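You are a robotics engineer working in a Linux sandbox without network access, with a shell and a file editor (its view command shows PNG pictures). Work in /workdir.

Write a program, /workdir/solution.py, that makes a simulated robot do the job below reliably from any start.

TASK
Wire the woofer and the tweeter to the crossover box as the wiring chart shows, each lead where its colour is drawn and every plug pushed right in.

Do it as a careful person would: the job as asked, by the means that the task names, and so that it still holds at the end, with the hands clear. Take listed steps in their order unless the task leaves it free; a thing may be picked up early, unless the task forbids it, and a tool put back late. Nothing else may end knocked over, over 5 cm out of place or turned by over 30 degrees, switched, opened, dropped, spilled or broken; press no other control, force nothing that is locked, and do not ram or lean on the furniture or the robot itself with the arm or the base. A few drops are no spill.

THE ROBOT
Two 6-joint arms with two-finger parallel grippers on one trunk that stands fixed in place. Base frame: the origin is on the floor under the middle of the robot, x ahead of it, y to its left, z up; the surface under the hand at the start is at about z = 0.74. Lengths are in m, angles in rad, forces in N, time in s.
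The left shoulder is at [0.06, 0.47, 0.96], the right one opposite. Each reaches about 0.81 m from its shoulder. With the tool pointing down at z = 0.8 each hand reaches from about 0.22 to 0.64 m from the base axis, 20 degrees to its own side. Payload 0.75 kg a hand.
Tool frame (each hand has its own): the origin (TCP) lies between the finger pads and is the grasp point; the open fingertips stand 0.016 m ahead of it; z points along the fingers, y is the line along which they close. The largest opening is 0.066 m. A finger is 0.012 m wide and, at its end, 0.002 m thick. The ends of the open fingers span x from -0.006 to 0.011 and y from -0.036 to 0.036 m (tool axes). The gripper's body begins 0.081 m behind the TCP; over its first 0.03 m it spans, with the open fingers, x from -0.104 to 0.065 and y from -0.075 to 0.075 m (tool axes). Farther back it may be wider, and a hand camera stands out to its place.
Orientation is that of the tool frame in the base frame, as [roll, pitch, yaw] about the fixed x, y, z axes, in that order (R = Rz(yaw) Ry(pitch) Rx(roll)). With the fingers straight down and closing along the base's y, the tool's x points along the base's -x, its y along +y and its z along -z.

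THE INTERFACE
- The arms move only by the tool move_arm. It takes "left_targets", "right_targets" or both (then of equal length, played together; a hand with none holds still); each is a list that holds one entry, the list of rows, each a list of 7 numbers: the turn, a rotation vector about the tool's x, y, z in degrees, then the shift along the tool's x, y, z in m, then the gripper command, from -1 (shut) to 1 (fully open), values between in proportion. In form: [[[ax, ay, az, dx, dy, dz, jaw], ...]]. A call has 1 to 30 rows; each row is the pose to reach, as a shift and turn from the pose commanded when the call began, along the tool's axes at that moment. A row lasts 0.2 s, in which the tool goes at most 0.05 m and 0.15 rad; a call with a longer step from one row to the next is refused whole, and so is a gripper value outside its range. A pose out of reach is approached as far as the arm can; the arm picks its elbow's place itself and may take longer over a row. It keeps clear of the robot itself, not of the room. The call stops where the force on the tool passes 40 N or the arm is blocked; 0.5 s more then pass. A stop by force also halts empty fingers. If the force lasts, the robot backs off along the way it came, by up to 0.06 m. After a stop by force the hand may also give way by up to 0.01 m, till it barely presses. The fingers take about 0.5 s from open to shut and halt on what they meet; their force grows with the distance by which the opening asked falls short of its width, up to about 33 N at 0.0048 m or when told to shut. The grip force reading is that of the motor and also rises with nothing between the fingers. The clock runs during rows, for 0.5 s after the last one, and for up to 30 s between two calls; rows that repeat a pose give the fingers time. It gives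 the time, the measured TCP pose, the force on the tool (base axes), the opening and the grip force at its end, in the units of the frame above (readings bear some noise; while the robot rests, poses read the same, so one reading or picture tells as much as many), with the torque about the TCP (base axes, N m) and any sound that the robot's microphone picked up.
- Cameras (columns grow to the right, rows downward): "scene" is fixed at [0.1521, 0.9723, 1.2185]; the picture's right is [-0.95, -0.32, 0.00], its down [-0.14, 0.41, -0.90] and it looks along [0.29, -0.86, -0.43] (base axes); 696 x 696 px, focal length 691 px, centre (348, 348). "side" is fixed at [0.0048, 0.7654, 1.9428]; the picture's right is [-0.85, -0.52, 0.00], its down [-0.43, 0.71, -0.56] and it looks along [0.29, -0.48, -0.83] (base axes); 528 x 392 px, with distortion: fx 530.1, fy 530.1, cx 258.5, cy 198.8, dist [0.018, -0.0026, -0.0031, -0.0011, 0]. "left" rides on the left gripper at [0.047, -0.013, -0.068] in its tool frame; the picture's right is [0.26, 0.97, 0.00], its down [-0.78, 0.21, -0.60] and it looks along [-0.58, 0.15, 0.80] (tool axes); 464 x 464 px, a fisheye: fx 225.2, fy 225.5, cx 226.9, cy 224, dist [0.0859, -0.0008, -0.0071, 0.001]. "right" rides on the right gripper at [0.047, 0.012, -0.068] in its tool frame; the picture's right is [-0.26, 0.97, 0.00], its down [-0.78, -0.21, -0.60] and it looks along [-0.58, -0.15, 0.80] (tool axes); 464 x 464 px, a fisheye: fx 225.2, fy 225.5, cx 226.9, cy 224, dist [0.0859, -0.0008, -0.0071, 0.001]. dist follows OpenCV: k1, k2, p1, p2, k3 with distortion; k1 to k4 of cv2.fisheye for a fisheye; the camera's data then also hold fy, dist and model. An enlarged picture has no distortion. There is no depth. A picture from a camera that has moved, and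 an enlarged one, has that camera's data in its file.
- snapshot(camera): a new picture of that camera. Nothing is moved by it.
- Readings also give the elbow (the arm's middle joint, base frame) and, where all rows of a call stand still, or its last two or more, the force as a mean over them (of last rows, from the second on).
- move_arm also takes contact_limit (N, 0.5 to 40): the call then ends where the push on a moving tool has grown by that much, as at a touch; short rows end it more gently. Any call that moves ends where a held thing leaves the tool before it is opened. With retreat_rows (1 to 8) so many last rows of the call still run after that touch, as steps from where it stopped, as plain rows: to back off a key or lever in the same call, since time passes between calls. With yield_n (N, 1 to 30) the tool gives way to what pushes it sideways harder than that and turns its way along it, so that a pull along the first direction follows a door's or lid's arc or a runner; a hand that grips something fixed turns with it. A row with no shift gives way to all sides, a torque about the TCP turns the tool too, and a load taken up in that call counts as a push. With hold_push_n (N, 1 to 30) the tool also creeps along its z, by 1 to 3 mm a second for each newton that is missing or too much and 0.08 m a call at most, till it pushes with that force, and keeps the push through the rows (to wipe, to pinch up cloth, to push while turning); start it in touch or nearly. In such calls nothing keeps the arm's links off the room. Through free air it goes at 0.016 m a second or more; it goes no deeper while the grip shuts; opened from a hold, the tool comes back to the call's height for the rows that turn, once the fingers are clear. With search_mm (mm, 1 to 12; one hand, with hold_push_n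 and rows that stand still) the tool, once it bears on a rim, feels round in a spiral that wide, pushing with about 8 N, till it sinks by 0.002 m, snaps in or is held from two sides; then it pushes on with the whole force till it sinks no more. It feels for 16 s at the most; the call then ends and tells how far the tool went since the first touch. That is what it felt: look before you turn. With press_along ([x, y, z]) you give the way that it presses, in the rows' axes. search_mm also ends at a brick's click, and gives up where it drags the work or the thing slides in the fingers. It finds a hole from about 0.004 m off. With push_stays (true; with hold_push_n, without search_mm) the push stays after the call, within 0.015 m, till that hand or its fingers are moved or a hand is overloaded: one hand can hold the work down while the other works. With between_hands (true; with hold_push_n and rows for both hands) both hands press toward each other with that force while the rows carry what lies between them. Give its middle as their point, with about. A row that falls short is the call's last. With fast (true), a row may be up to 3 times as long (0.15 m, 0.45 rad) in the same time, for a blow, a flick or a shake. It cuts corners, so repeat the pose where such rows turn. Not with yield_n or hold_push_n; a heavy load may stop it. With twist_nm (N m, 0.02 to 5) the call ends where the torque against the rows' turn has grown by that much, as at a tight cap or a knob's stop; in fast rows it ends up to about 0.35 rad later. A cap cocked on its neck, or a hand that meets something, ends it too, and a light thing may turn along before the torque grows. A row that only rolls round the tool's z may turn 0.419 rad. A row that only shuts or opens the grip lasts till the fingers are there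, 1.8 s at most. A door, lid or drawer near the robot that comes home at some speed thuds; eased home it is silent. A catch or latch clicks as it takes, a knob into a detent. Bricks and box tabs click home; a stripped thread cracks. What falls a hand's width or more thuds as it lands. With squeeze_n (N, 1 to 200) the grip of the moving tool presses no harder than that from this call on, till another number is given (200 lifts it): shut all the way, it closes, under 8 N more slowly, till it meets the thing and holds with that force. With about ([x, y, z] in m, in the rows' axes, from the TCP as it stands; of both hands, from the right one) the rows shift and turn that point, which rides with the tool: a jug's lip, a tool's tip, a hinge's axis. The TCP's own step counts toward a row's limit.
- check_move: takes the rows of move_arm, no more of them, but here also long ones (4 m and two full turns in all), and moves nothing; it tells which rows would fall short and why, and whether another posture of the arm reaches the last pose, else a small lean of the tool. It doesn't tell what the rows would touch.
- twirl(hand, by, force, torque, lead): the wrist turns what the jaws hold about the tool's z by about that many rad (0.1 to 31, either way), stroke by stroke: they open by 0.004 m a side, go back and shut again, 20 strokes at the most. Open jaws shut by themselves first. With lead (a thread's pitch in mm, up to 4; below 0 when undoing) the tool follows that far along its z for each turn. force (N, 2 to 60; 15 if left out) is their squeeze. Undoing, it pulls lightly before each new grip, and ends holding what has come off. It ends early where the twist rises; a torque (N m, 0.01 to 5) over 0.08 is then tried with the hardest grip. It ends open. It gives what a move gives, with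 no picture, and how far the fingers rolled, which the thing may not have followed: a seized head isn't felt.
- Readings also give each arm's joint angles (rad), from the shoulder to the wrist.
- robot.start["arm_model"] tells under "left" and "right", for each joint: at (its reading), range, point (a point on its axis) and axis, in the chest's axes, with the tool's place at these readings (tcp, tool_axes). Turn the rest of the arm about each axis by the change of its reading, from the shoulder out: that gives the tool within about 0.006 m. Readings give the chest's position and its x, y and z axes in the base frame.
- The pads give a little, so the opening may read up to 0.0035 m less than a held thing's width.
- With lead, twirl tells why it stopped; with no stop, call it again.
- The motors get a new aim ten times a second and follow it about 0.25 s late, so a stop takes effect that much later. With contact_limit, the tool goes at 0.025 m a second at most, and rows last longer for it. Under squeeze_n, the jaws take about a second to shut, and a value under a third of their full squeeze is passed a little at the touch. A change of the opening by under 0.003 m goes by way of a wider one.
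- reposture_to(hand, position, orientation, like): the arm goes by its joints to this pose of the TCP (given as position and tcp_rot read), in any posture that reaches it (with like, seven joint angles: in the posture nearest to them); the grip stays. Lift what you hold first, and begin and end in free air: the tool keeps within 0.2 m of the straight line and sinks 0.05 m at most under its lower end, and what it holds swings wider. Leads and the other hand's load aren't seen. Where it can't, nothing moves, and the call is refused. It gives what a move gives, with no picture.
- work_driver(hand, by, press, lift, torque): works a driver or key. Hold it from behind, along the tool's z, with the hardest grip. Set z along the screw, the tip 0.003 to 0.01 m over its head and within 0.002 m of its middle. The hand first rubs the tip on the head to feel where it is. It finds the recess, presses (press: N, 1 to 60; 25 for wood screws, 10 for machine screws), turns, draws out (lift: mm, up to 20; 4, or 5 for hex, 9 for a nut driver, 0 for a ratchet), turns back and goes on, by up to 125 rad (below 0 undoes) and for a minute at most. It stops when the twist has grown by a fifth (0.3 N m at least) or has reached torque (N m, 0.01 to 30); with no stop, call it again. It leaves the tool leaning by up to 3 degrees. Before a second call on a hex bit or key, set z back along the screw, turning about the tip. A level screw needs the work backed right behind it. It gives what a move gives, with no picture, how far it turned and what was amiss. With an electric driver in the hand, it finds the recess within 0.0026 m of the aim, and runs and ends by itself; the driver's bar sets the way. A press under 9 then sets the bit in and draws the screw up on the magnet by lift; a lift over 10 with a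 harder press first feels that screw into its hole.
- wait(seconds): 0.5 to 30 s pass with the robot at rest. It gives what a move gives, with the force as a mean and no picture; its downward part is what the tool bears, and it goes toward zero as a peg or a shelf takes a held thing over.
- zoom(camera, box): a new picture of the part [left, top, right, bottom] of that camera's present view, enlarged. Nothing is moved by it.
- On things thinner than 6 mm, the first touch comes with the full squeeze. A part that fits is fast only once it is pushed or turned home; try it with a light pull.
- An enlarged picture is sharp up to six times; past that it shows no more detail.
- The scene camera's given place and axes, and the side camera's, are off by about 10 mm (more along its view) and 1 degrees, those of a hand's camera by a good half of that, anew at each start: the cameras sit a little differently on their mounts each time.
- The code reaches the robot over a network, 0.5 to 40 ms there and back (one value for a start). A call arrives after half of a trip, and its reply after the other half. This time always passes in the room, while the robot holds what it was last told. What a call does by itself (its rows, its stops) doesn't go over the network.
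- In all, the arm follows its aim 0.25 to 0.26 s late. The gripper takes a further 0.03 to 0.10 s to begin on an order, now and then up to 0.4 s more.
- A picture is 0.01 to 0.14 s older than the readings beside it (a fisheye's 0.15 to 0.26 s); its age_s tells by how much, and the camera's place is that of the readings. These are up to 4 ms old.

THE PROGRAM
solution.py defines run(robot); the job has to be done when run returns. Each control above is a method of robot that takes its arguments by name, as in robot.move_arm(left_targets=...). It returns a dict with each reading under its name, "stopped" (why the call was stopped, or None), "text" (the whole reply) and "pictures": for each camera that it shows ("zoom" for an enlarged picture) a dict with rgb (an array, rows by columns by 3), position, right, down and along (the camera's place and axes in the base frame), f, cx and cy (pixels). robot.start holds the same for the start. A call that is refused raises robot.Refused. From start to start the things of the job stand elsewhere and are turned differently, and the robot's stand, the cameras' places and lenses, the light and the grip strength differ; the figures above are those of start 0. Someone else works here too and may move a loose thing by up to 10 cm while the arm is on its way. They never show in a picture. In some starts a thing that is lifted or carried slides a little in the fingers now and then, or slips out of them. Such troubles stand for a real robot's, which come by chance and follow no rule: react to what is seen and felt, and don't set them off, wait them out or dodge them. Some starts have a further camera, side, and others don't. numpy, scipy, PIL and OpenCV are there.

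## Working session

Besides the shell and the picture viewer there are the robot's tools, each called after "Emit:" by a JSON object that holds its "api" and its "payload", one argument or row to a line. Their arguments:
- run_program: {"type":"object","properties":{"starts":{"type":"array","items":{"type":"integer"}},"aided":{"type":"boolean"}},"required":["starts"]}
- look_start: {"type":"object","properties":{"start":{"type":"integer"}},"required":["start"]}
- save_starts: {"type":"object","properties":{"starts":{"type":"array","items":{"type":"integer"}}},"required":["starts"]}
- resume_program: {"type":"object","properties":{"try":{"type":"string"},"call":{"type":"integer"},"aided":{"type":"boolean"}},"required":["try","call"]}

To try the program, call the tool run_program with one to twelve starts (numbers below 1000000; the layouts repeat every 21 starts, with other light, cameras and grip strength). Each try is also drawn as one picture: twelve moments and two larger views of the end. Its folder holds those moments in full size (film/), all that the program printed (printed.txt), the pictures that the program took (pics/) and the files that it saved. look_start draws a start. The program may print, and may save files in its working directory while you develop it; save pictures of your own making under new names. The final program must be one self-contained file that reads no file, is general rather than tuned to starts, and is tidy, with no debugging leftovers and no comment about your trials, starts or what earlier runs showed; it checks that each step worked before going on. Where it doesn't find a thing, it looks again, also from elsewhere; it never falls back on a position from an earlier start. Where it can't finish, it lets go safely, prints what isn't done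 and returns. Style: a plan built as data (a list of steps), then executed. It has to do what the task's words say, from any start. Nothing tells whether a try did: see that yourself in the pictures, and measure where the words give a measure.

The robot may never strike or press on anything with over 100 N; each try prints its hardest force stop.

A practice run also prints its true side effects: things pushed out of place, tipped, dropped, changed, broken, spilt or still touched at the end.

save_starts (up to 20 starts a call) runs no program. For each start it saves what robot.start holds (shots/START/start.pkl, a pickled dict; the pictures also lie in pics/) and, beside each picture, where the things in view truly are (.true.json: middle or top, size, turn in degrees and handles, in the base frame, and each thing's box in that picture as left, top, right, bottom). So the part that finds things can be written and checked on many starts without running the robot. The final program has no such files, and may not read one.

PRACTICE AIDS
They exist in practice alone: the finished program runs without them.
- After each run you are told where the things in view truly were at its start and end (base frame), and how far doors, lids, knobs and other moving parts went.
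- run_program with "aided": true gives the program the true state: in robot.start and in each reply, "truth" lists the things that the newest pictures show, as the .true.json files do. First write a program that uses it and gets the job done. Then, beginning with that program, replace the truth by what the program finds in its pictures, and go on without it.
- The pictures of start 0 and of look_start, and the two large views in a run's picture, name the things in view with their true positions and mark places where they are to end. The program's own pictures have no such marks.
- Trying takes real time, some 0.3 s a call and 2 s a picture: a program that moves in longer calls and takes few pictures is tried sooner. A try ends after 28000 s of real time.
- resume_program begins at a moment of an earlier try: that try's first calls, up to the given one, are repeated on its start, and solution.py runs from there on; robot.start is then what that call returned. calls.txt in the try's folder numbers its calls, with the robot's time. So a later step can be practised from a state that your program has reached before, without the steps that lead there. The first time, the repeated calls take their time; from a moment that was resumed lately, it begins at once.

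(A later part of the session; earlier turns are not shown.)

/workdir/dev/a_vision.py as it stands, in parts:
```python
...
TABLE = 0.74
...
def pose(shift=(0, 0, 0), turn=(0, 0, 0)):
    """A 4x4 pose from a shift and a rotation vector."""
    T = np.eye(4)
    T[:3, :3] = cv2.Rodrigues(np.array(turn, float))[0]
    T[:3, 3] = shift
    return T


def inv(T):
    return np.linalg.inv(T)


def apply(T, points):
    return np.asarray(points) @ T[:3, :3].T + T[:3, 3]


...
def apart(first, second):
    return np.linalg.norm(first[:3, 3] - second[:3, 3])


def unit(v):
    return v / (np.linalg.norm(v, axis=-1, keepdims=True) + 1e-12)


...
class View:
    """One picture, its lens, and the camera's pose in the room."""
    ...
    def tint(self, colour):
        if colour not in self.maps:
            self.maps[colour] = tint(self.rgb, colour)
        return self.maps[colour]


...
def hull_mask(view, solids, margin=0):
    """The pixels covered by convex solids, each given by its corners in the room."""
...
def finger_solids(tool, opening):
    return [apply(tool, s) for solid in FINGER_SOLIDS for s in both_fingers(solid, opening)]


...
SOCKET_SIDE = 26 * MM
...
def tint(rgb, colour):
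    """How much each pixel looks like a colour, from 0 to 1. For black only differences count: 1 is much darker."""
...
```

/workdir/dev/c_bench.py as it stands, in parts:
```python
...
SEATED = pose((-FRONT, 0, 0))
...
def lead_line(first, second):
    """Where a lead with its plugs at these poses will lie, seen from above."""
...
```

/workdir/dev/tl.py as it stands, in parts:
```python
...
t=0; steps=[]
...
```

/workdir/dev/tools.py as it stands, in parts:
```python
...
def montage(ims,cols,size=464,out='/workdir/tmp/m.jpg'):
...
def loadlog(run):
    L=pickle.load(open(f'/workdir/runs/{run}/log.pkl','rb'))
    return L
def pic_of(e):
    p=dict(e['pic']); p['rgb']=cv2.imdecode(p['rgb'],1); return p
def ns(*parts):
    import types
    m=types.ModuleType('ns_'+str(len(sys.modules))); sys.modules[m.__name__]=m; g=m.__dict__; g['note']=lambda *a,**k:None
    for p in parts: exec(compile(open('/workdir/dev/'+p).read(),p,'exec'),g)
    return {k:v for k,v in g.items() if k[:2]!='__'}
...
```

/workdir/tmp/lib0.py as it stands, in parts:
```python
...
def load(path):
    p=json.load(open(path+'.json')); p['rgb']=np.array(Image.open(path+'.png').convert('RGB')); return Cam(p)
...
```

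```bash
cd /workdir/dev; python3 tl.py 031_start351 330 520 full | grep -v "plugs \[" | grep -v " run \| push " | cut -c1-150 | head -75; python3 - <<'E'
from tools import *
L=loadlog('031_start351'); prev=None
for e in L:
    if e['kind']=='back' and e['call']>330: print(e['call'],'back',e['back']*1000)
    if e.get('truth') and e['call']>300:
        P=[np.round(np.array(t['centre'])*1000) for t in e['truth'] if t['name']=='yellow plug' and t['centre'][1]<-0.2 and t['centre'][2]>0.77 and t['centre'][0]>0.47]
        if P and (prev is None or np.abs(P[0]-prev).max()>=2): print(e['call'],e['kind'],P[0],e.get('reply',{}).get('right_wrist_force')); prev=P[0]
E
python3 show.py 031_start351 345:465 6 270
```

```text
    330 follow  yellow 0.94 [-0.  -0.1  0.  -0.5 -0.2  0. ]
    333 hold  yellow 0.83 [-0.1  0.1 -0.2 -0.8 -0.4 -0.2]
    334 tug 0.0 [ 0.5 -0.8 -3.9]
    335 tug 0.0 [ 0.2 -0.2 -3.5]
    336 tug 0.0 [ 3.5  4.4 -0.8]
    337 tug 0.0 [ 3.6  3.2 -0.7]
    338 tug 0.0 [ 4.4  3.8 -1.7]
    339 tug 0.0 [ 4.4  3.5 -0.9]
    340 tug 0.0 [ 5.   1.9 -1.3]
    342 pair 3  0.96 [ 0.4 -1.5  0.5  0.  -0.5  0.2]
    344 hold  yellow 1.00 [-0.4  0.1  0.4 -0.8  0.3 -0.3]
    364 pair 3  0.93 [-0.3  0.5 -0.1  0.2 -0.1 -0.1]
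    364 gap 7  0.95 [-0.1  0.   0.   0.9  0.  -0.1]
364 t=502 the blue plug in tweeter +
    376 hold right cost 0.09 lean 0 pitch 16 skew 0 op 25 at [ 398. -290.] -48
    380 follow  blue 1.00 [ 0.3  0.6  0.  -0.  -0.  -2.1]
    383 follow  blue 0.75 [-1.   0.1 -0.5  0.1  1.3  0.2]
    386 hold  blue 0.39 [-1.6  0.2  0.9  0.  -4.1  0.3]
    386 TROUBLE the blue plug in tweeter +: the blue plug does not show between the fingers as it should
    387 lay [ 400. -290.  788.] -> [ 447. -260.]
    388 tug 0.0 [ 0.2 -1.  -4.2]
    389 tug 0.1 [-4.3 -1.6  1.1]
    390 tug 0.0 [-4.4 -1.5  1.8]
396 t=549 the blue plug in tweeter +
    398 hold right cost 0.00 lean 0 pitch 3 skew 0 op 25 at [ 443. -268.] -31
    402 follow  blue 0.63 [ -8.2  -1.6  10.8   3.7 -23.8   2.6]
    405 follow  blue 0.69 [ 1.4 -0.1 -0.4  0.9  1.3 -0.1]
    407 lay [ 399. -254.  801.] -> [ 447. -194.]
    408 tug 5.5 [ 4.5 -3.8 -8.7]
    409 tug 5.2 [-2.7 -9.2 -3.6]
    410 tug 5.5 [-5.3 -9.6 -2.9]
    416 hold right cost 0.09 lean 0 pitch 16 skew 0 op 25 at [ 445. -202.] -17
    420 follow  blue 0.79 [ -9.2   1.5   8.5   3.6 -13.4   2.4]
    423 follow  blue 0.73 [-1.3 -1.4  1.3  6.8  1.   1.4]
    425 follow  blue 0.63 [-1.9 -3.5 -1.1  1.5  1.5  1.9]
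    428 hold  blue 0.37 [-4.5 -0.4  2.1  0.2 -2.5 -1.2]
    428 TROUBLE the blue plug in tweeter +: the blue plug does not show between the fingers as it should
    429 lay [ 390. -204.  797.] -> [ 447. -294.]
    430 tug 11.3 [ 8.1 -8.6 -7.9]
    437 TROUBLE letting go: a lead pulls at the blue plug
437 t=615 the blue plug in tweeter +
    439 hold right cost 0.09 lean 0 pitch 16 skew 0 op 25 at [ 393. -211.] -32
    443 follow  blue 0.99 [ 0.5 -0.9  0.3  2.2  1.7 -0.1]
    446 follow  blue 0.97 [-0.1  0.3 -0.4 -0.4 -0.2  0.1]
    449 hold  blue 1.00 [ 0.4  0.1 -0.3 -1.  -0.5  0.3]
    450 tug 0.0 [-0.1 -0.6 -2.8]
    451 tug 0.0 [ 0.6 -0.2 -3.2]
    452 tug 0.0 [ 3.6  4.1 -1.9]
    453 tug 0.0 [ 4.3  3.8 -1. ]
    454 tug 0.0 [ 5.   3.8 -2.1]
    455 tug 0.0 [-3.2 -2.7  0.9]
    457 pair 3  0.11 [ 2.5  3.5 -1.8  0.1  0.  -0.6]
    459 pair 3  0.28 [ 19.2   1.3  -0.1   0.   -0.  -10.7]
    461 pair 3  0.79 [ -4.9  58.2   0.1   0.    0.  -20.4]
    463 pair 3  0.10 [ 1.5  0.6 -2.   0.1  0.  -1.1]
    463 TROUBLE the blue plug in tweeter +: the socket tweeter + is not in sight
    465 lay [ 439. -285.  861.] -> [ 425. -375.]
    466 tug 0.0 [ 4.3  2.8 -2.2]
    467 tug 0.0 [1.  1.  1.6]
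    468 tug 0.0 [1.1 0.3 2.4]
474 t=664 the blue plug in tweeter +
    476 hold right cost 0.09 lean 0 pitch 16 skew 0 op 25 at [ 429. -373.] -48
    480 follow  blue 0.96 [-1.8 -0.7  0.1  4.3  1.6 -0.4]
    483 follow  blue 0.98 [ 0.3  0.1 -0.3  0.2 -0.3  0. ]
    486 hold  blue 0.99 [ 0.2  0.  -0.4  2.2 -0.6 -0.5]
    487 tug 0.0 [-0.7 -1.1 -3.4]
    488 tug 0.1 [-1.1  0.3 -4. ]
    489 tug 0.0 [-3.4 -2.4  1. ]
    490 tug 0.0 [-4.1 -2.7  0.5]
    491 tug 0.0 [-3.7 -2.4  1.1]
    492 tug 0.3 [-3.5 -3.2  0.8]
    494 pair 3  0.12 [-1.2 -1.9 -1.8 -0.   0.1 -0.2]
    496 pair 3  0.25 [ 18.9  -0.1  -0.2   0.   -0.1 -10.8]
    498 pair 3  0.80 [ -5.7  58.2   0.1   0.    0.  -20.9]
    500 pair 3  0.09 [ 3.4  2.6 -1.8  0.1  0.  -1.3]
331 back [-45.05  16.57  -0.  ]
341 send [ 479. -337.  855.] [-4.9, -0.9, -1.2]
347 send [ 473. -338.  780.] [-5.4, -2.0, 0.6]
348 send [ 475. -340.  779.] [-4.6, -2.4, 1.3]
349 send [ 478. -338.  780.] [-4.5, -1.8, 1.6]
351 send [ 482. -338.  780.] [-6.7, -1.8, 2.2]
353 send [ 486. -338.  779.] [-5.6, -2.2, 0.4]
354 send [ 488. -339.  780.] [-9.5, -2.2, 2.1]
356 send [ 490. -339.  780.] [-13.7, -1.4, 1.2]
358 send [ 493. -339.  780.] [-12.4, -0.9, 2.4]
384 back [-0.  0. -0.]
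406 back [-41.96  23.31  -0.  ]
407 send [ 491. -328.  780.] [9.2, -2.8, -6.6]
408 send [ 488. -316.  781.] [4.5, -3.8, -8.7]
409 send [ 485. -300.  781.] [-2.7, -9.2, -3.6]
410 send [ 486. -282.  781.] [-5.3, -9.6, -2.9]
411 send [ 485. -280.  780.] [0.0, -0.9, 1.4]
426 back [-47.1    9.24  -0.  ]
430 send [ 484. -275.  781.] [8.1, -8.6, -7.9]
447 back [-40.8   25.28  -0.  ]
484 back [-31.93  35.84  -0.  ]
506 send [ 483. -275.  779.] [0.6, 0.0, 4.1]
536 back [-47.55   6.58  -0.  ]
26 pictures
```

View /workdir/tmp/m.jpg

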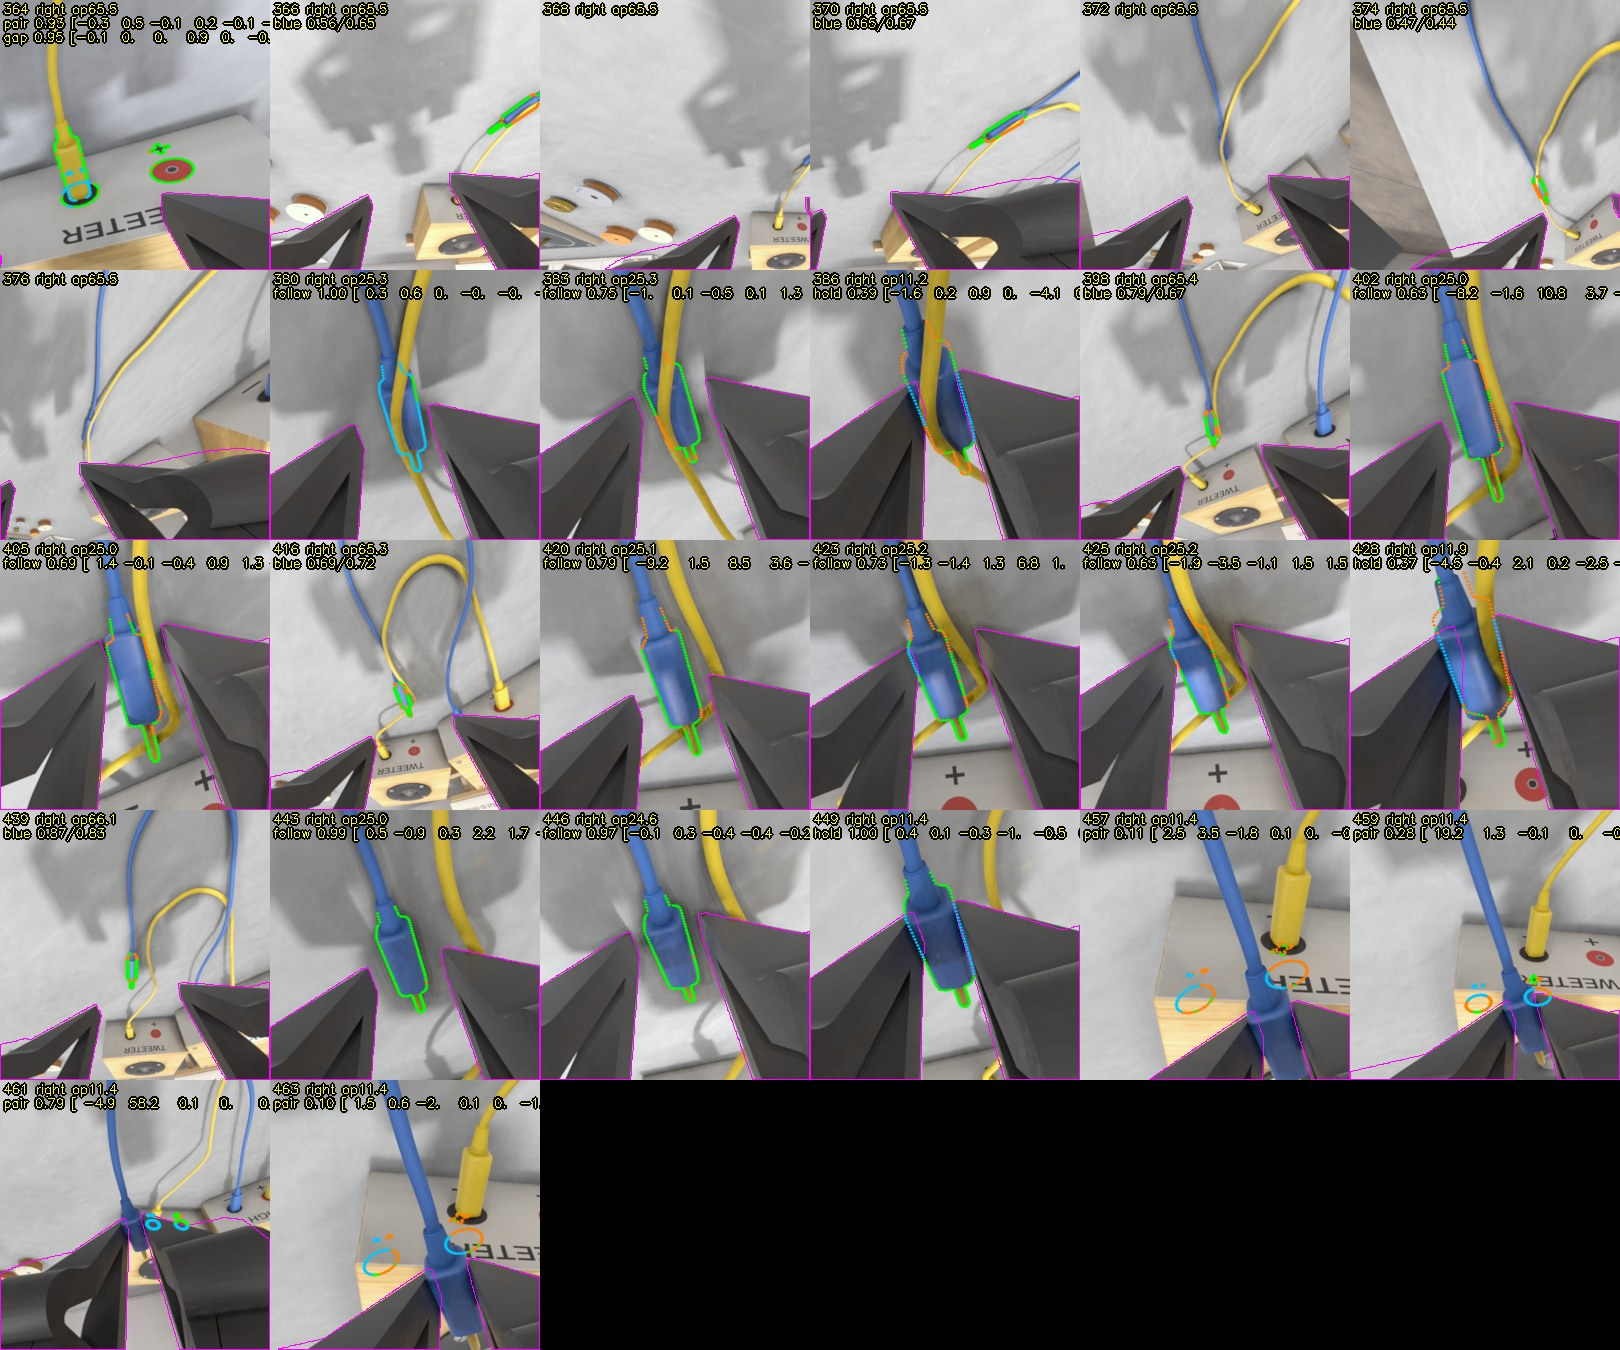

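```bash
cd /workdir/dev; cat > t55.py <<'E'
"""slim copies of the logs (no pictures)"""
from tools import *
out={}
if os.path.exists('/workdir/tmp/slim.pkl'): out=pickle.load(open('/workdir/tmp/slim.pkl','rb'))
for d in sorted(glob.glob('/workdir/runs/0*')):
    run=os.path.basename(d)
    if int(run[:3])<22 or run in out or not os.path.exists(d+'/log.pkl'): continue
    try: L=loadlog(run)
    except Exception as ex: print(run,'ERR',ex); continue
    S=[]
    for e in L:
        if e['kind'] in('go','start'): continue
        e={k:v for k,v in e.items() if k not in('pic','fits','cov','command','read','mount','offsets')}
        if e.get('truth'): e['truth']=[(t['name'],t['centre'],t.get('yaw')) for t in e['truth'] if t['name'].endswith(('plug','box')) and 'centre' in t]
        if 'reply' in e: e['reply']={k:v for k,v in e['reply'].items() if k in('t','stopped','heard') or k.endswith('wrist_force')}
        S.append(e)
    out[run]=S
pickle.dump(out,open('/workdir/tmp/slim.pkl','wb')); print(len(out),sorted({r[:3] for r in out}))
E
timeout 570 python3 t55.py; ls -la /workdir/tmp/slim.pkl; ls /workdir/runs/*/log.pkl | wc -l
```

```text
71 ['022', '023', '024', '025', '026', '027', '028', '029', '030', '031']
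-rw-r--r-- 1 agent agent 27440894 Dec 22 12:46 /workdir/tmp/slim.pkl
143
```

```bash
cd /workdir/dev; cat > t56.py <<'E'
"""tug readings: in carries of steps without trouble, and otherwise"""
from tools import *
A=pickle.load(open('/workdir/tmp/slim.pkl','rb'))
rows=[]
for run,L in A.items():
    if int(run[:3])<25: continue
    cur=[]; kind='put'; step=''
    def flush():
        global cur
        if cur: rows.append((max(t for t,_ in cur),run,int(run.split('start')[1])%21,cur[0][1],kind,step,[round(float(t),1) for t,_ in cur]))
        cur=[]
    for e in L:
        if e['kind']=='tug': cur.append((e['tug'],e['call']))
        elif e['kind']!='send':
            flush(); kind='lay' if e['kind']=='lay' else 'put'
            if e['kind']=='step' and e.get('what')=='begin': step=e['name']
for k in('put','lay'):
    m=np.array([r[0] for r in rows if r[4]==k]); print(k,len(m),np.histogram(m,[0,1,2,2.5,3,3.5,4,5,6.5,99])[0])
for r in sorted(rows,reverse=True)[:42]: print(r[1],r[2],r[3],r[4],r[5][4:],r[6])
E
python3 t56.py
```

```text
put 537 [422  54  11   8  11  15   4   3   9]
lay 69 [39 10  2  1  4  5  2  1  5]
025_start117 12 258 put red plug in woofer + [17.2]
031_start351 15 430 lay blue plug in tweeter + [11.3]
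031_start372 15 235 lay black plug in LOW - [0.3, 1.0, 10.7]
026_start131 5 195 put red plug in woofer + [2.9, 10.7]
030_start246 15 240 lay black plug in LOW - [9.1]
025_start117 12 102 put red plug in LOW + [5.9, 8.4]
031_start328 13 276 lay yellow plug in HIGH + [2.6, 8.3]
025_start117 12 328 put yellow plug in HIGH + [5.2, 8.1]
025_start117 12 355 put yellow plug in HIGH + [3.8, 7.9, 6.0, 6.6, 7.6, 1.4, 1.0, 0.8, 1.5, 1.1]
029_start1002 15 245 put black plug in LOW - [7.8]
031_start372 15 208 lay black plug in LOW - [0.0, 0.2, 0.1, 1.5, 7.7]
029_start1002 15 481 put blue plug in tweeter + [0.0, 6.2, 7.1]
027_start127 1 213 put black plug in LOW - [0.0, 0.2, 0.3, 0.1, 2.1, 6.7]
025_start117 12 447 put yellow plug in tweeter - [3.1, 3.1, 1.2, 0.8, 0.7, 1.1, 0.9, 2.4, 3.4, 6.7]
029_start1009 1 181 put black plug in LOW - [0.0, 0.0, 0.6, 0.4, 0.7, 6.2]
025_start115 10 250 put red plug in woofer + [4.2, 6.1, 0.3, 1.0, 1.2, 0.4]
031_start351 15 408 lay blue plug in tweeter + [5.5, 5.2, 5.5]
028_start204 15 519 put blue plug in tweeter + [0.4, 5.4, 0.7, 0.0, 0.3, 0.1]
025_start104 20 368 put blue plug in HIGH - [3.7, 4.9, 2.3, 1.3, 1.6]
025_start115 10 378 put blue plug in HIGH - [4.1, 4.8, 1.5, 2.4]
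029_start1010 2 703 lay yellow plug in HIGH + [0.0, 0.8, 0.2, 0.0, 0.0, 0.2, 1.5, 2.2, 4.5]
025_start113 8 92 put black plug in woofer - [3.0, 4.3, 0.4, 0.3, 0.6, 1.0]
029_start1010 2 464 lay yellow plug in HIGH + [1.5, 0.9, 1.5, 2.3, 4.2]
026_start133 7 272 put yellow plug in tweeter - [0.0, 0.6, 1.9, 0.3, 1.7, 1.1, 0.4, 4.1]
025_start117 12 143 lay red plug in LOW + [4.0, 1.4, 2.1, 1.7, 1.4]
025_start104 20 60 put red plug in woofer + [4.0, 3.8, 0.5, 0.9]
029_start1010 2 555 lay yellow plug in HIGH + [0.5, 0.0, 2.0, 2.3, 3.9]
025_start117 12 213 put black plug in LOW - [3.2, 3.8, 0.7, 1.5, 1.4, 0.9, 1.6]
025_start117 12 60 put black plug in woofer - [3.8, 2.6, 1.9, 1.4, 1.9, 0.5]
029_start1010 2 441 lay yellow plug in HIGH + [3.8, 0.5, 0.1, 1.8, 1.8]
025_start113 8 194 put black plug in LOW - [3.8, 2.8, 1.2, 1.3, 0.8, 0.6]
028_start212 2 479 lay yellow plug in HIGH + [0.0, 2.0, 1.4, 3.8, 2.4]
025_start104 20 144 put red plug in LOW + [3.8, 3.2, 1.1, 1.3, 0.7, 1.5, 1.6, 1.2]
025_start117 12 164 put red plug in LOW + [3.7, 2.8, 0.6, 1.9, 1.2, 2.4, 0.8]
025_start115 10 205 put black plug in LOW - [3.7, 3.7, 1.9, 1.4, 1.3, 0.4]
025_start113 8 144 put red plug in LOW + [3.7, 3.4, 1.3, 0.3, 0.6, 1.7]
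025_start104 20 325 put yellow plug in tweeter - [3.7, 2.8, 0.7, 0.6, 1.3, 1.0, 0.8]
025_start117 12 404 put blue plug in tweeter + [3.7, 3.7, 1.2, 0.0, 0.6]
025_start113 8 50 put red plug in woofer + [3.7, 2.4, 1.1, 0.8, 1.2, 1.5]
030_start246 15 501 lay blue plug in tweeter + [3.0, 1.8, 3.7]
025_start115 10 334 put yellow plug in tweeter - [3.6, 3.1, 0.9, 1.3, 2.1, 1.6, 1.3, 0.8]
026_start135 9 235 put black plug in LOW - [0.0, 0.4, 3.6, 0.9, 0.4, 0.9]
```

```bash
cd /workdir/dev; cat > t57.py <<'E'
"""first grasp of each socket: predicted distance to finished / half-done leads vs troubles"""
from tools import *
g=ns('a_vision.py','b_arm.py','c_bench.py'); globals().update(g)
A=pickle.load(open('/workdir/tmp/slim.pkl','rb'))
chart=('red','black','red','black','yellow','blue','blue','yellow'); twin=[2,3,0,1,7,6,5,4]
rows=[]
for run,L in A.items():
    if int(run[:3]) not in(24,25,26,29,30,31): continue
    done=set(); first={}; tro={}; idx=None; order=[]; loose0=None
    for e in L:
        if e['kind']=='pairs': pairs=e['pairs']
        if e['kind']=='loose' and not order: loose0=e['loose']
        if e['kind']=='hold':
            idx=e['index']
            if idx not in first: first[idx]=(e['at'],set(done),e['call']); order.append(idx)
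        if e['kind']=='fit' and e['what']=='gap' and e['share']>0.55: done.add(e['index'])
        if e['kind']=='trouble' and idx is not None: tro.setdefault(idx,[]).append(e['text'].split(': ')[-1][:14])
    goal=[pairs[i//2]@pose((0,SOCKET_SIDE*(1-2*(i%2)),0))@SEATED for i in range(8)]
    for i,(at,dn,call) in first.items():
        best=(1,None,0); half=(1,None)
        for j in dn:
            if chart[j]==chart[i]: continue
            if twin[j] in dn:
                line=lead_line(goal[j],goal[twin[j]]); d=np.linalg.norm(line-at[:2,3],axis=1); k=min(58,d.argmin()); t=unit(line[k+1]-line[k])
                if d.min()<best[0]: best=(d.min(),chart[j],np.degrees(np.arccos(abs(t@at[:2,0]))))
            elif twin[j] in first:
                line=lead_line(goal[j],first[twin[j]][0]); d=np.linalg.norm(line-at[:2,3],axis=1).min()
                if d<half[0]: half=(d,chart[j])
        moved=min(apart(at,T) for _,T in loose0[chart[i]])
        rows.append((int(run.split('start')[1])%21,i,run,best,half,moved,tro.get(i,[]),at,twin[i] in dn))
for name,f in(('finished',lambda r:r[3][0]),('half',lambda r:r[4][0])):
    print(name,[(b,sum(1 for r in rows if a<=f(r)*1000<b and r[6]),sum(1 for r in rows if a<=f(r)*1000<b)) for a,b in zip((0,10,20,30,40,50,70),(10,20,30,40,50,70,2000))])
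for r in sorted(rows,key=lambda r:r[:3]):
    if r[6] or r[3][0]<0.02: print(r[0],r[1],r[2][1:3]+'_'+r[2][9:],f"fin {r[3][0]*1000:.0f} {r[3][2]:.0f}deg" if r[3][0]<.07 else '-',f"half {r[4][0]*1000:.0f}" if r[4][0]<.07 else '-',f"mv {r[5]*1000:.0f}",'2nd' if r[8] else '1st',len(r[6]),r[6][:1])
E
python3 t57.py
```

```text
finished [(10, 15, 18), (20, 3, 10), (30, 1, 15), (40, 0, 16), (50, 0, 12), (70, 6, 38), (2000, 22, 331)]
half [(10, 12, 33), (20, 4, 19), (30, 0, 15), (40, 1, 21), (50, 1, 11), (70, 3, 22), (2000, 26, 319)]
2 4 29_1010 fin 27 68deg - mv 39 2nd 7 ['the right arm ']
2 6 29_1010 - half 5 mv 3 2nd 1 ['the blue plug ']
2 6 31_317 - half 8 mv 1 2nd 1 ['another lead h']
5 0 24_110 fin 6 6deg - mv 24 2nd 2 ['a lead pulls a']
5 0 26_131 fin 7 10deg - mv 25 2nd 1 ['a lead pulls a']
5 0 30_215 fin 9 10deg - mv 28 2nd 0 []
5 3 24_131 - half 3 mv 39 2nd 1 ['the black plug']
7 6 30_217 fin 12 11deg - mv 30 2nd 0 []
7 7 30_217 - half 16 mv 3 1st 2 ['another lead h']
7 7 30_238 - half 14 mv 3 1st 2 ['another lead h']
7 7 31_301 - half 16 mv 2 1st 1 ['another lead h']
8 6 24_113 - - mv 13 2nd 4 ['the socket HIG']
8 6 25_113 - - mv 14 2nd 4 ['the socket twe']
8 7 24_113 - half 69 mv 9 2nd 1 ['a lead pulls a']
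9 6 26_135 fin 17 14deg - mv 106 2nd 0 []
10 5 25_115 fin 67 76deg - mv 3 2nd 4 ['the socket twe']
12 0 25_117 fin 16 2deg - mv 43 2nd 1 ['a lead pulls a']
12 2 25_117 - half 1 mv 0 1st 3 ['a lead pulls a']
12 2 30_222 - half 6 mv 2 1st 1 ['another lead h']
12 2 31_306 - half 4 mv 1 1st 3 ['another lead h']
12 3 31_306 - half 2 mv 38 2nd 1 ['another lead h']
12 4 25_117 fin 0 2deg - mv 112 1st 1 ['a lead pulls a']
12 4 31_306 fin 14 35deg - mv 63 1st 0 []
12 5 25_117 fin 56 66deg - mv 6 2nd 4 ['the socket twe']
12 5 26_138 fin 56 66deg - mv 4 2nd 1 ['the fingers do']
12 5 29_1020 fin 55 63deg - mv 3 2nd 1 ['the fingers do']
13 2 30_244 - half 1 mv 6 2nd 2 ['the fingers do']
13 2 31_307 - half 2 mv 8 2nd 3 ['the fingers do']
13 2 31_349 - half 2 mv 9 2nd 3 ['the fingers do']
13 3 29_1021 - half 57 mv 44 2nd 4 ['the black plug']
13 3 30_223 - half 57 mv 53 2nd 3 ['the black plug']
13 3 30_244 fin 59 14deg - mv 50 2nd 1 ['the fingers do']
13 4 29_1021 fin 1 69deg half 49 mv 141 1st 2 ['the yellow plu']
13 4 30_244 fin 18 48deg - mv 202 1st 0 []
13 4 31_307 fin 6 22deg - mv 131 1st 3 ['the fingers do']
13 4 31_328 fin 9 42deg half 36 mv 139 1st 2 ['another lead h']
13 4 31_349 fin 2 66deg - mv 138 1st 0 []
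15 0 30_246 - half 2 mv 76 2nd 1 ['another lead h']
15 0 30_267 - half 7 mv 78 2nd 1 ['another lead h']
15 1 29_1002 - half 14 mv 1 1st 1 ['the black plug']
15 2 30_267 - - mv 1 1st 3 ['the force on t']
15 3 29_1002 fin 15 10deg - mv 67 2nd 2 ['a lead pulls a']
15 3 30_246 fin 4 25deg - mv 36 2nd 3 ['another lead h']
15 3 30_267 fin 12 0deg - mv 62 2nd 0 []
15 3 31_351 fin 8 21deg - mv 28 2nd 0 []
15 3 31_372 fin 7 22deg - mv 40 2nd 4 ['another lead h']
15 6 29_1002 fin 12 16deg - mv 49 2nd 1 ['a lead pulls a']
15 6 30_225 fin 3 13deg - mv 55 2nd 1 ['the blue plug ']
15 6 30_246 fin 3 12deg - mv 52 2nd 2 ['another lead h']
15 6 30_267 fin 5 11deg - mv 53 2nd 2 ['another lead h']
15 6 31_309 fin 7 7deg - mv 49 2nd 3 ['another lead h']
15 6 31_330 fin 6 7deg - mv 53 2nd 2 ['another lead h']
15 6 31_351 fin 7 20deg - mv 61 2nd 5 ['the blue plug ']
15 6 31_372 fin 2 12deg - mv 55 2nd 2 ['another lead h']
16 0 26_142 fin 20 4deg - mv 73 2nd 0 []
16 6 26_142 fin 14 12deg - mv 7 2nd 0 []
20 5 25_104 fin 57 79deg - mv 2 2nd 2 ['the socket twe']
```

```bash
cd /workdir/dev; cat > t58.py <<'E'
"""true places of loose plugs at the beginning of each step"""
from tools import *
A=pickle.load(open('/workdir/tmp/slim.pkl','rb'))
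for run in sys.argv[1:]:
    L=A[run]; known={}; shown={}; print(run,int(run.split('start')[1])%21)
    for e in L:
        if e.get('truth'):
            for c in('red','black','yellow','blue'):
                P=[(round(t[1][0]*1000),round(t[1][1]*1000),round(t[2]+90),t[1][2]) for t in e['truth'] if t[0]==c+' plug']
                if len(P)==2: known[c]=P
        if e['kind']=='step' and e.get('what')=='begin' and ('plug in' in e['name'] or 'room' in e['name']):
            out=''
            for c,P in known.items():
                for k,p in enumerate(P):
                    if p[3]<0.765 and ((c,k) not in shown or max(abs(p[0]-shown[c,k][0]),abs(p[1]-shown[c,k][1]))>10):
                        out+=f' {c}{k}{p[:3]}'; shown[c,k]=p
            print('  ',e['call'],out,'->',e['name'][4:])
        if e['kind']=='trouble': print('       !',e['text'].split(': ')[-1][:50])
        if e['kind']=='lay': print('       lay',np.round(e['spot'][:2,3]*1000))
        if e['kind']=='step' and e.get('what')=='begin' and 'a look' in e['name']: break
E
python3 t58.py 031_start307 031_start306 031_start372 030_start215 031_start301 031_start317
```

```text
031_start307 13
   40  red0(377, 295, 15) red1(397, 218, 15) black0(397, 115, 32) black1(431, 56, 35) yellow0(435, -23, 8) yellow1(458, -98, 12) blue0(357, -80, 12) blue1(367, -158, 8) -> red plug in woofer +
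   82  -> black plug in woofer -
   125  black1(483, 51, -9) yellow0(455, 31, -29) blue0(359, -39, 18) -> red plug in LOW +
       ! the fingers do not get round the red plug
   145  red1(411, 223, -17) -> red plug in LOW +
       ! the fingers do not get round the red plug
   166  -> red plug in LOW +
       ! the fingers do not get round the red plug
   184  red1(424, 241, -7) -> red plug in LOW +
       lay [376. 248.]
   245  -> black plug in LOW -
   289  yellow0(474, 104, 24) -> blue plug in tweeter +
   332  -> yellow plug in HIGH +
       ! the fingers do not get round the yellow plug
   356  blue0(346, -24, 67) -> yellow plug in HIGH +
       ! the fingers do not get round the yellow plug
   377  -> yellow plug in HIGH +
       ! the fingers do not get round the yellow plug
   398  -> yellow plug in HIGH +
       lay [406.  23.]
   458  -> yellow plug in tweeter -
   500  blue0(425, -132, 21) -> blue plug in HIGH -
031_start306 12
   46  red0(371, 278, -24) red1(338, 205, -24) black0(343, 114, 12) black1(359, 37, 11) yellow0(367, -51, -27) yellow1(332, -120, -31) blue0(401, -194, -27) blue1(364, -265, -27) -> black plug in woofer -
   90  black1(382, 18, -27) -> red plug in LOW +
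       ! another lead has got between the fingers with the 
       lay [371. 127.]
   113  red1(365, 136, -8) black1(360, 39, -43) yellow0(364, -8, -62) yellow1(319, -91, -64) -> red plug in LOW +
       ! another lead has got between the fingers with the 
       lay [327. 138.]
       ! the left hand bears on something
   142  red1(340, 133, -9) -> red plug in LOW +
   187  black1(328, 58, -27) yellow0(360, 4, -44) -> black plug in LOW -
       ! another lead has got between the fingers with the 
       lay [390.  18.]
   216  red0(365, 206, 84) black1(395, 14, -23) yellow1(306, -61, -48) -> black plug in LOW -
   260  red0(345, 158, 80) yellow0(378, -19, -50) -> red plug in woofer +
   305  yellow0(381, 7, -52) -> yellow plug in HIGH +
   350  yellow1(289, -59, -75) -> blue plug in tweeter +
   393  -> yellow plug in tweeter -
   440  -> blue plug in HIGH -
031_start372 15
   49  red0(406, 245, 16) red1(429, 168, 16) black0(380, 38, 22) black1(405, -39, 20) yellow0(443, -110, -14) yellow1(423, -188, -14) blue0(427, -343, 14) blue1(446, -421, 14) -> red plug in LOW +
   93  -> black plug in woofer -
   144  red0(370, 153, 45) -> red plug in woofer +
   188  black1(418, 27, -40) -> black plug in LOW -
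       ! another lead has got between the fingers with the 
       lay [404. -10.]
       ! a lead pulls at the black plug
   219  black1(401, 16, -34) -> black plug in LOW -
       ! another lead has got between the fingers with the 
       lay [426. -37.]
       ! a lead pulls at the black plug
   244  -> black plug in LOW -
   290  -> yellow plug in HIGH +
   331  -> blue plug in HIGH -
   376  blue1(439, -387, -58) -> yellow plug in tweeter -
   419  blue1(403, -297, -51) -> blue plug in tweeter +
       ! another lead has got between the fingers with the 
       lay [ 444. -262.]
   445  blue1(445, -267, -25) -> blue plug in tweeter +
       ! another lead has got between the fingers with the 
       lay [ 444. -194.]
   469  blue1(446, -196, -16) -> blue plug in tweeter +
030_start215 5
   51  red0(372, 287, -21) red1(344, 212, -21) black0(357, 125, -9) black1(344, 46, -9) yellow0(377, -43, 5) yellow1(384, -122, 5) blue0(385, -247, 33) blue1(428, -314, 33) -> black plug in woofer -
   93  -> red plug in LOW +
   138  black1(302, 113, -55) -> black plug in LOW -
   191  red0(349, 190, 41) -> red plug in woofer +
   245  -> yellow plug in HIGH +
   289  -> blue plug in HIGH -
   337  blue1(419, -293, -42) -> blue plug in tweeter +
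   379  -> yellow plug in tweeter -
031_start301 7
   41  red0(448, 436, -18) red1(424, 360, -18) black0(423, 218, -18) black1(398, 142, -18) yellow0(409, 82, -15) yellow1(389, 5, -14) blue0(410, -139, -16) blue1(388, -216, -16) -> black plug in woofer -
   81  -> red plug in LOW +
   126  red0(445, 415, 58) -> black plug in LOW -
   168  red0(435, 377, 70) -> red plug in woofer +
   211  -> blue plug in HIGH -
   254  -> yellow plug in tweeter -
       ! another lead has got between the fingers with the 
       lay [444. -85.]
   277  yellow1(444, -80, -20) blue1(389, -190, -79) -> yellow plug in tweeter -
   319  blue1(424, -193, -50) -> yellow plug in HIGH +
   362  -> blue plug in tweeter +
031_start317 2
   41  red0(506, 498, 3) red1(511, 418, 3) black0(451, 234, -19) black1(425, 158, -19) yellow0(470, 98, -19) yellow1(444, 22, -19) blue0(490, -61, -34) blue1(446, -128, -34) -> black plug in woofer -
   83  -> red plug in LOW +
   125  red0(494, 461, 55) -> red plug in woofer +
   168  -> black plug in LOW -
   209  -> yellow plug in tweeter -
   255  yellow0(472, 82, 62) -> blue plug in HIGH -
   296  yellow0(498, 139, 75) -> blue plug in tweeter +
       ! another lead has got between the fingers with the 
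       lay [509. -55.]
   321  yellow0(475, 103, 72) blue1(521, -58, 1) -> blue plug in tweeter +
   362  yellow0(460, 75, 61) -> yellow plug in HIGH +
```

```bash
cd /workdir/dev; cat > t59.py <<'E'
"""where half-done leads really lie: lead pixels of the first look down after plugging, in the socket's frame"""
from tools import *
g=ns('a_vision.py','b_arm.py','c_bench.py'); globals().update(g)
chart=('red','black','red','black','yellow','blue','blue','yellow'); twin=[2,3,0,1,7,6,5,4]
def view_of(e):
    v=View(pic_of(e),e['tool']@e['mount']); v.hidden+=hull_mask(v,finger_solids(e['tool'],e['opening']),1); return v
rows=[]
for run in sorted(sum((glob.glob('/workdir/runs/'+p+'_*') for p in('026','029','030','031')),[])):
    name=os.path.basename(run)
    if not os.path.exists(run+'/log.pkl'): continue
    L=loadlog(name); done=[]; fresh=False; down=False; started=False
    for e in L:
        if e['kind']=='pairs': pairs=e['pairs']
        if e['kind']=='hold': started=True
        if e['kind']=='loose' and not started: loose0=e['loose']
        if e['kind']=='fit' and e['what']=='gap' and e['share']>0.55 and e['index'] not in done: done.append(e['index']); fresh=True
        if e['kind']=='down': down=True
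        if e['kind']=='hold': fresh=False
        if e['kind']=='look':
            if fresh and e['opening']>0.06 and twin[done[-1]] not in done and e['tool'][2,3]>0.85:
                i=done[-1]; c=chart[i]; v=view_of(e)
                m=(v.tint(c)>(2.2 if c=='black' else 0.8))&(cv2.dilate(v.hidden,np.ones((9,9),np.uint8))<0.5)
                ys,xs=np.nonzero(m); k=np.random.permutation(len(xs))[:1500]
                rays=np.c_[(np.c_[xs[k],ys[k]]+.5-v.centre)/v.focal,np.ones(len(k))]@v.place[:3,:3].T; eye=v.place[:3,3]
                goal=pairs[i//2]@pose((0,SOCKET_SIDE*(1-2*(i%2)),0))@SEATED
                z=np.full(len(k),TABLE+0.01)
                for _ in range(4):
                    P=eye+rays*((z-eye[2])/rays[:,2])[:,None]
                    z=TABLE+0.004+0.035*np.clip(1-(np.linalg.norm(P[:,:2]-goal[:2,3],axis=1)-0.03)/0.09,0,1)
                two=sorted([T for _,T in loose0[c]],key=lambda T:-T[1,3])
                if len(two)==2: rows.append((name,i,goal,two[int(twin[i]>i)],P[:,:2]))
                fresh=False
pickle.dump(rows,open('/workdir/tmp/t59.pkl','wb')); print(len(rows))
E
timeout 570 python3 t59.py; cat > t60.py <<'E'
from tools import *
g=ns('a_vision.py','b_arm.py','c_bench.py'); globals().update(g)
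rows=pickle.load(open('/workdir/tmp/t59.pkl','rb')); G={}
for name,i,goal,tw,P in rows: G.setdefault((int(name.split('start')[1])%21,i),[]).append((goal,tw,P))
ims=[]
for key in sorted(G):
    im=np.full((180,180,3),255,np.uint8); goal,tw,_=G[key][0]; sgn=np.sign(apply(inv(goal),tw[:3,3])[1])
    def f(P,goal):
        q=apply(inv(goal),np.c_[P,np.zeros(len(P))]); return np.c_[25+sgn*q[:,1]*520,15-q[:,0]*520].astype(np.int32)
    n=0
    for goal,tw,P in G[key]:
        q=f(P,goal); n+=np.sum((q[:,1]>45)&(q[:,0]>5)&(q[:,0]<100))
        for p in q: cv2.circle(im,tuple(map(int,p)),0,(0,0,0),-1)
    if n<100: continue
    cv2.polylines(im,[f(lead_line(goal,tw)[:60],goal)],False,(255,0,0))
    if len(sys.argv)>1:
        exec(open(sys.argv[1]).read()); cv2.polylines(im,[f(new_line(goal,tw)[:60],goal)],False,(0,160,0))
    cv2.circle(im,tuple(map(int,f(tw[None,:2,3],goal)[0])),3,(0,0,255),-1)
    cv2.putText(im,f'{key}',(90,175),0,.45,(0,0,0)); cv2.rectangle(im,(0,0),(179,179),(150,150,150)); ims.append(im)
print(len(ims)); montage(ims[:54],9,180)
E
python3 t60.py
```

```text
182
74
```

View /workdir/tmp/m.jpg

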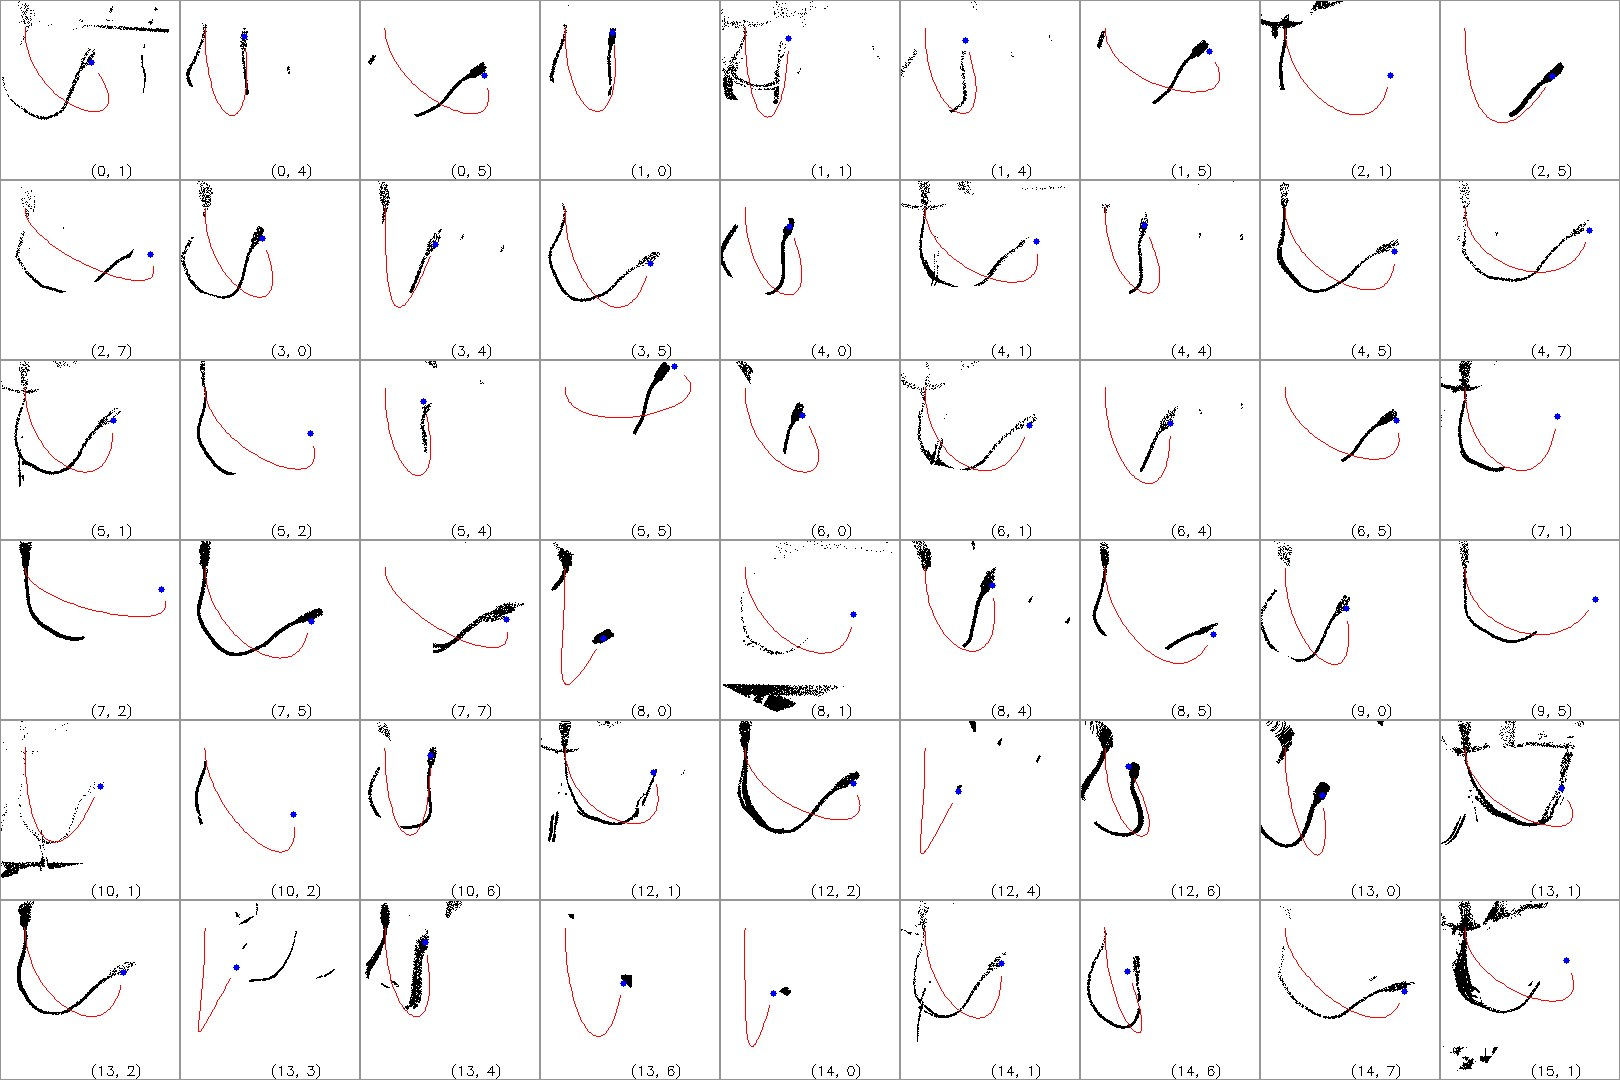

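```bash
cd /workdir/dev; cat > t61.py <<'E'
from tools import *
from scipy.optimize import minimize
from scipy.spatial import cKDTree
g=ns('a_vision.py','b_arm.py','c_bench.py'); globals().update(g)
rows=pickle.load(open('/workdir/tmp/t59.pkl','rb')); D=[]; seen=set()
for name,i,goal,tw,P in rows:
    key=(int(name.split('start')[1])%21,i)
    if i in(1,3) or key in seen: continue
    T=apply(inv(goal),tw[:3,3])[:2]; sg=np.array([1,np.sign(T[1])]); q=apply(inv(goal),np.c_[P,np.zeros(len(P))])[:,:2]*sg
    q=q[(q[:,0]<-0.035)&(q[:,0]>-0.25)&(q[:,1]>-0.09)&(q[:,1]<0.26)]
    if len(q)<100: continue
    q=np.unique(np.round(q/0.005),axis=0)*0.005; seen.add(key); D.append((T*sg,q,key))
t=np.linspace(0,1,80)[:,None]; W=np.c_[(1-t)**3,3*t*(1-t)**2,3*t**2*(1-t),t**3]
def curve(T,p):
    a1,b1,b2,w,Ln=p; P0=np.array([-0.025,0]); S=np.arange(0.02,0.4,0.02)
    f=lambda s:W@np.array([P0,P0+s*np.array([-a1,-b1]),P0+s*np.array([-1,-b2])+w*(T-P0),T])
    return f(np.interp(Ln,[np.linalg.norm(np.diff(f(s),axis=0),axis=1).sum() for s in S],S))
def dist(p): return [cKDTree(curve(T,p)).query(q)[0] for T,q,_ in D]
def loss(p): return np.mean([np.mean(np.log(1+(d/0.008)**2)) for d in dist(p)])
print(len(D))
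r=minimize(loss,[0.8,0.2,0,0.1,0.35],method='Nelder-Mead',options=dict(maxfev=350,xatol=.01,fatol=.002)); print(r.x,r.fun,np.percentile(np.concatenate(dist(r.x)),[50,75,90])*1000)
for p in ([1,.15,.15,0,.35],[.7,.15,.15,0,.35],[.5,.2,.1,0,.35],[.5,.2,0,0,.35],[.6,.25,0,0,.35],[.5,.25,0,0,.34],[.5,.25,0,0,.36]): print(p,loss(p))
print([(k,round(np.median(d)*1000)) for (T,q,k),d in zip(D,dist(r.x)) if np.median(d)>0.012])
E
python3 t61.py
```

```text
58
[0.6  0.23 0.   0.14 0.37] 1.1910454521026332 [10.   17.03 24.12]
[1, 0.15, 0.15, 0, 0.35] 1.523861682730155
[0.7, 0.15, 0.15, 0, 0.35] 1.4362533957106252
[0.5, 0.2, 0.1, 0, 0.35] 1.369122664234772
[0.5, 0.2, 0, 0, 0.35] 1.2882116082828652
[0.6, 0.25, 0, 0, 0.35] 1.3335676222065562
[0.5, 0.25, 0, 0, 0.34] 1.4009816785539377
[0.5, 0.25, 0, 0, 0.36] 1.266551012389973
[((4, 0), 12), ((4, 4), 12), ((5, 5), 17), ((7, 2), 12), ((7, 7), 16), ((9, 0), 13), ((12, 6), 17), ((14, 0), 25), ((14, 6), 14), ((16, 5), 16), ((20, 0), 15), ((20, 4), 16), ((20, 6), 12), ((15, 5), 16), ((18, 2), 14), ((18, 4), 13), ((1, 4), 18), ((12, 4), 17), ((13, 6), 13), ((13, 0), 13), ((0, 5), 14)]
```

```bash
cd /workdir/dev; sed -n '1,13p' t61.py > t62.py; cat >> t62.py <<'E'
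P0=np.array([-0.025,0]); S=np.arange(0.02,0.4,0.02)
def solve(f,Ln): return f(np.interp(Ln,[np.linalg.norm(np.diff(f(s),axis=0),axis=1).sum() for s in S],S))
W4=np.c_[(1-t)**4,4*t*(1-t)**3,6*t**2*(1-t)**2,4*t**3*(1-t),t**4]
A=np.array
forms={
'const':([.6,.05,.02,.2,.37],lambda T,p:solve(lambda s:W@A([P0,P0+A([-s*p[0],-p[1]]),P0+A([-s,-p[2]+p[3]*T[1]]),T]),p[4])),
'const2':([.6,.08,.02,.2,.37,.2],lambda T,p:solve(lambda s:W@A([P0,P0+A([-s*p[0],-p[1]+p[5]*T[1]]),P0+A([-s,-p[2]+p[3]*T[1]]),T]),p[4])),
'quart':([.04,.12,.3,.5,.37,.6],lambda T,p:solve(lambda s:W4@A([P0,P0+A([-p[0],0]),P0+A([-s,-p[1]+p[2]*T[1]]),P0+A([-s*p[5],p[3]*T[1]+0.03]),T]),p[4])),
'fix1':([.12,.06,.04,.0,.37,.1],lambda T,p:solve(lambda s:W@A([P0,P0+A([-p[0],-p[1]+p[5]*T[1]]),P0+A([-s,p[2]+p[3]*T[1]]),T]),p[4])),
'free':([.12,.06,.1,.25,.04,.05,-.2,.1],lambda T,p:W@A([P0,P0+A([-p[0],-p[1]+p[2]*T[1]]),P0+A([-p[3]-p[6]*T[1]+p[7]*T[0],p[4]+p[5]*T[1]]),T])),
}
for n,(p0,curve) in forms.items():
    dist=lambda p:[cKDTree(curve(T,p)).query(q)[0] for T,q,_ in D]
    loss=lambda p:np.mean([np.mean(np.log(1+(d/0.008)**2)) for d in dist(p)])
    r=minimize(loss,p0,method='Nelder-Mead',options=dict(maxfev=1500 if n=='free' else 450,xatol=.003,fatol=.001)); print(n,np.round(r.x,3).tolist(),round(r.fun,3),np.percentile(np.concatenate(dist(r.x)),[50,75,90])*1000)
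E
timeout 570 python3 t62.py
```

```text
const [14.933, 0.048, -0.063, 0.63, 0.406] 1.04 [ 8.85 15.32 22.48]
const2 [5.806, 0.197, -0.114, 0.236, 0.386, 0.812] 0.976 [ 7.87 13.94 21.11]
quart [0.047, 0.178, 0.594, 0.676, 0.374, 0.212] 1.1 [ 8.27 15.5  25.75]
fix1 [0.173, 0.151, 0.063, -0.005, 0.368, 0.544] 1.146 [ 9.61 16.52 22.86]
free [0.27, 0.178, 0.731, 0.254, 0.118, -0.172, -0.501, -0.106] 0.979 [ 8.04 13.55 19.19]
```

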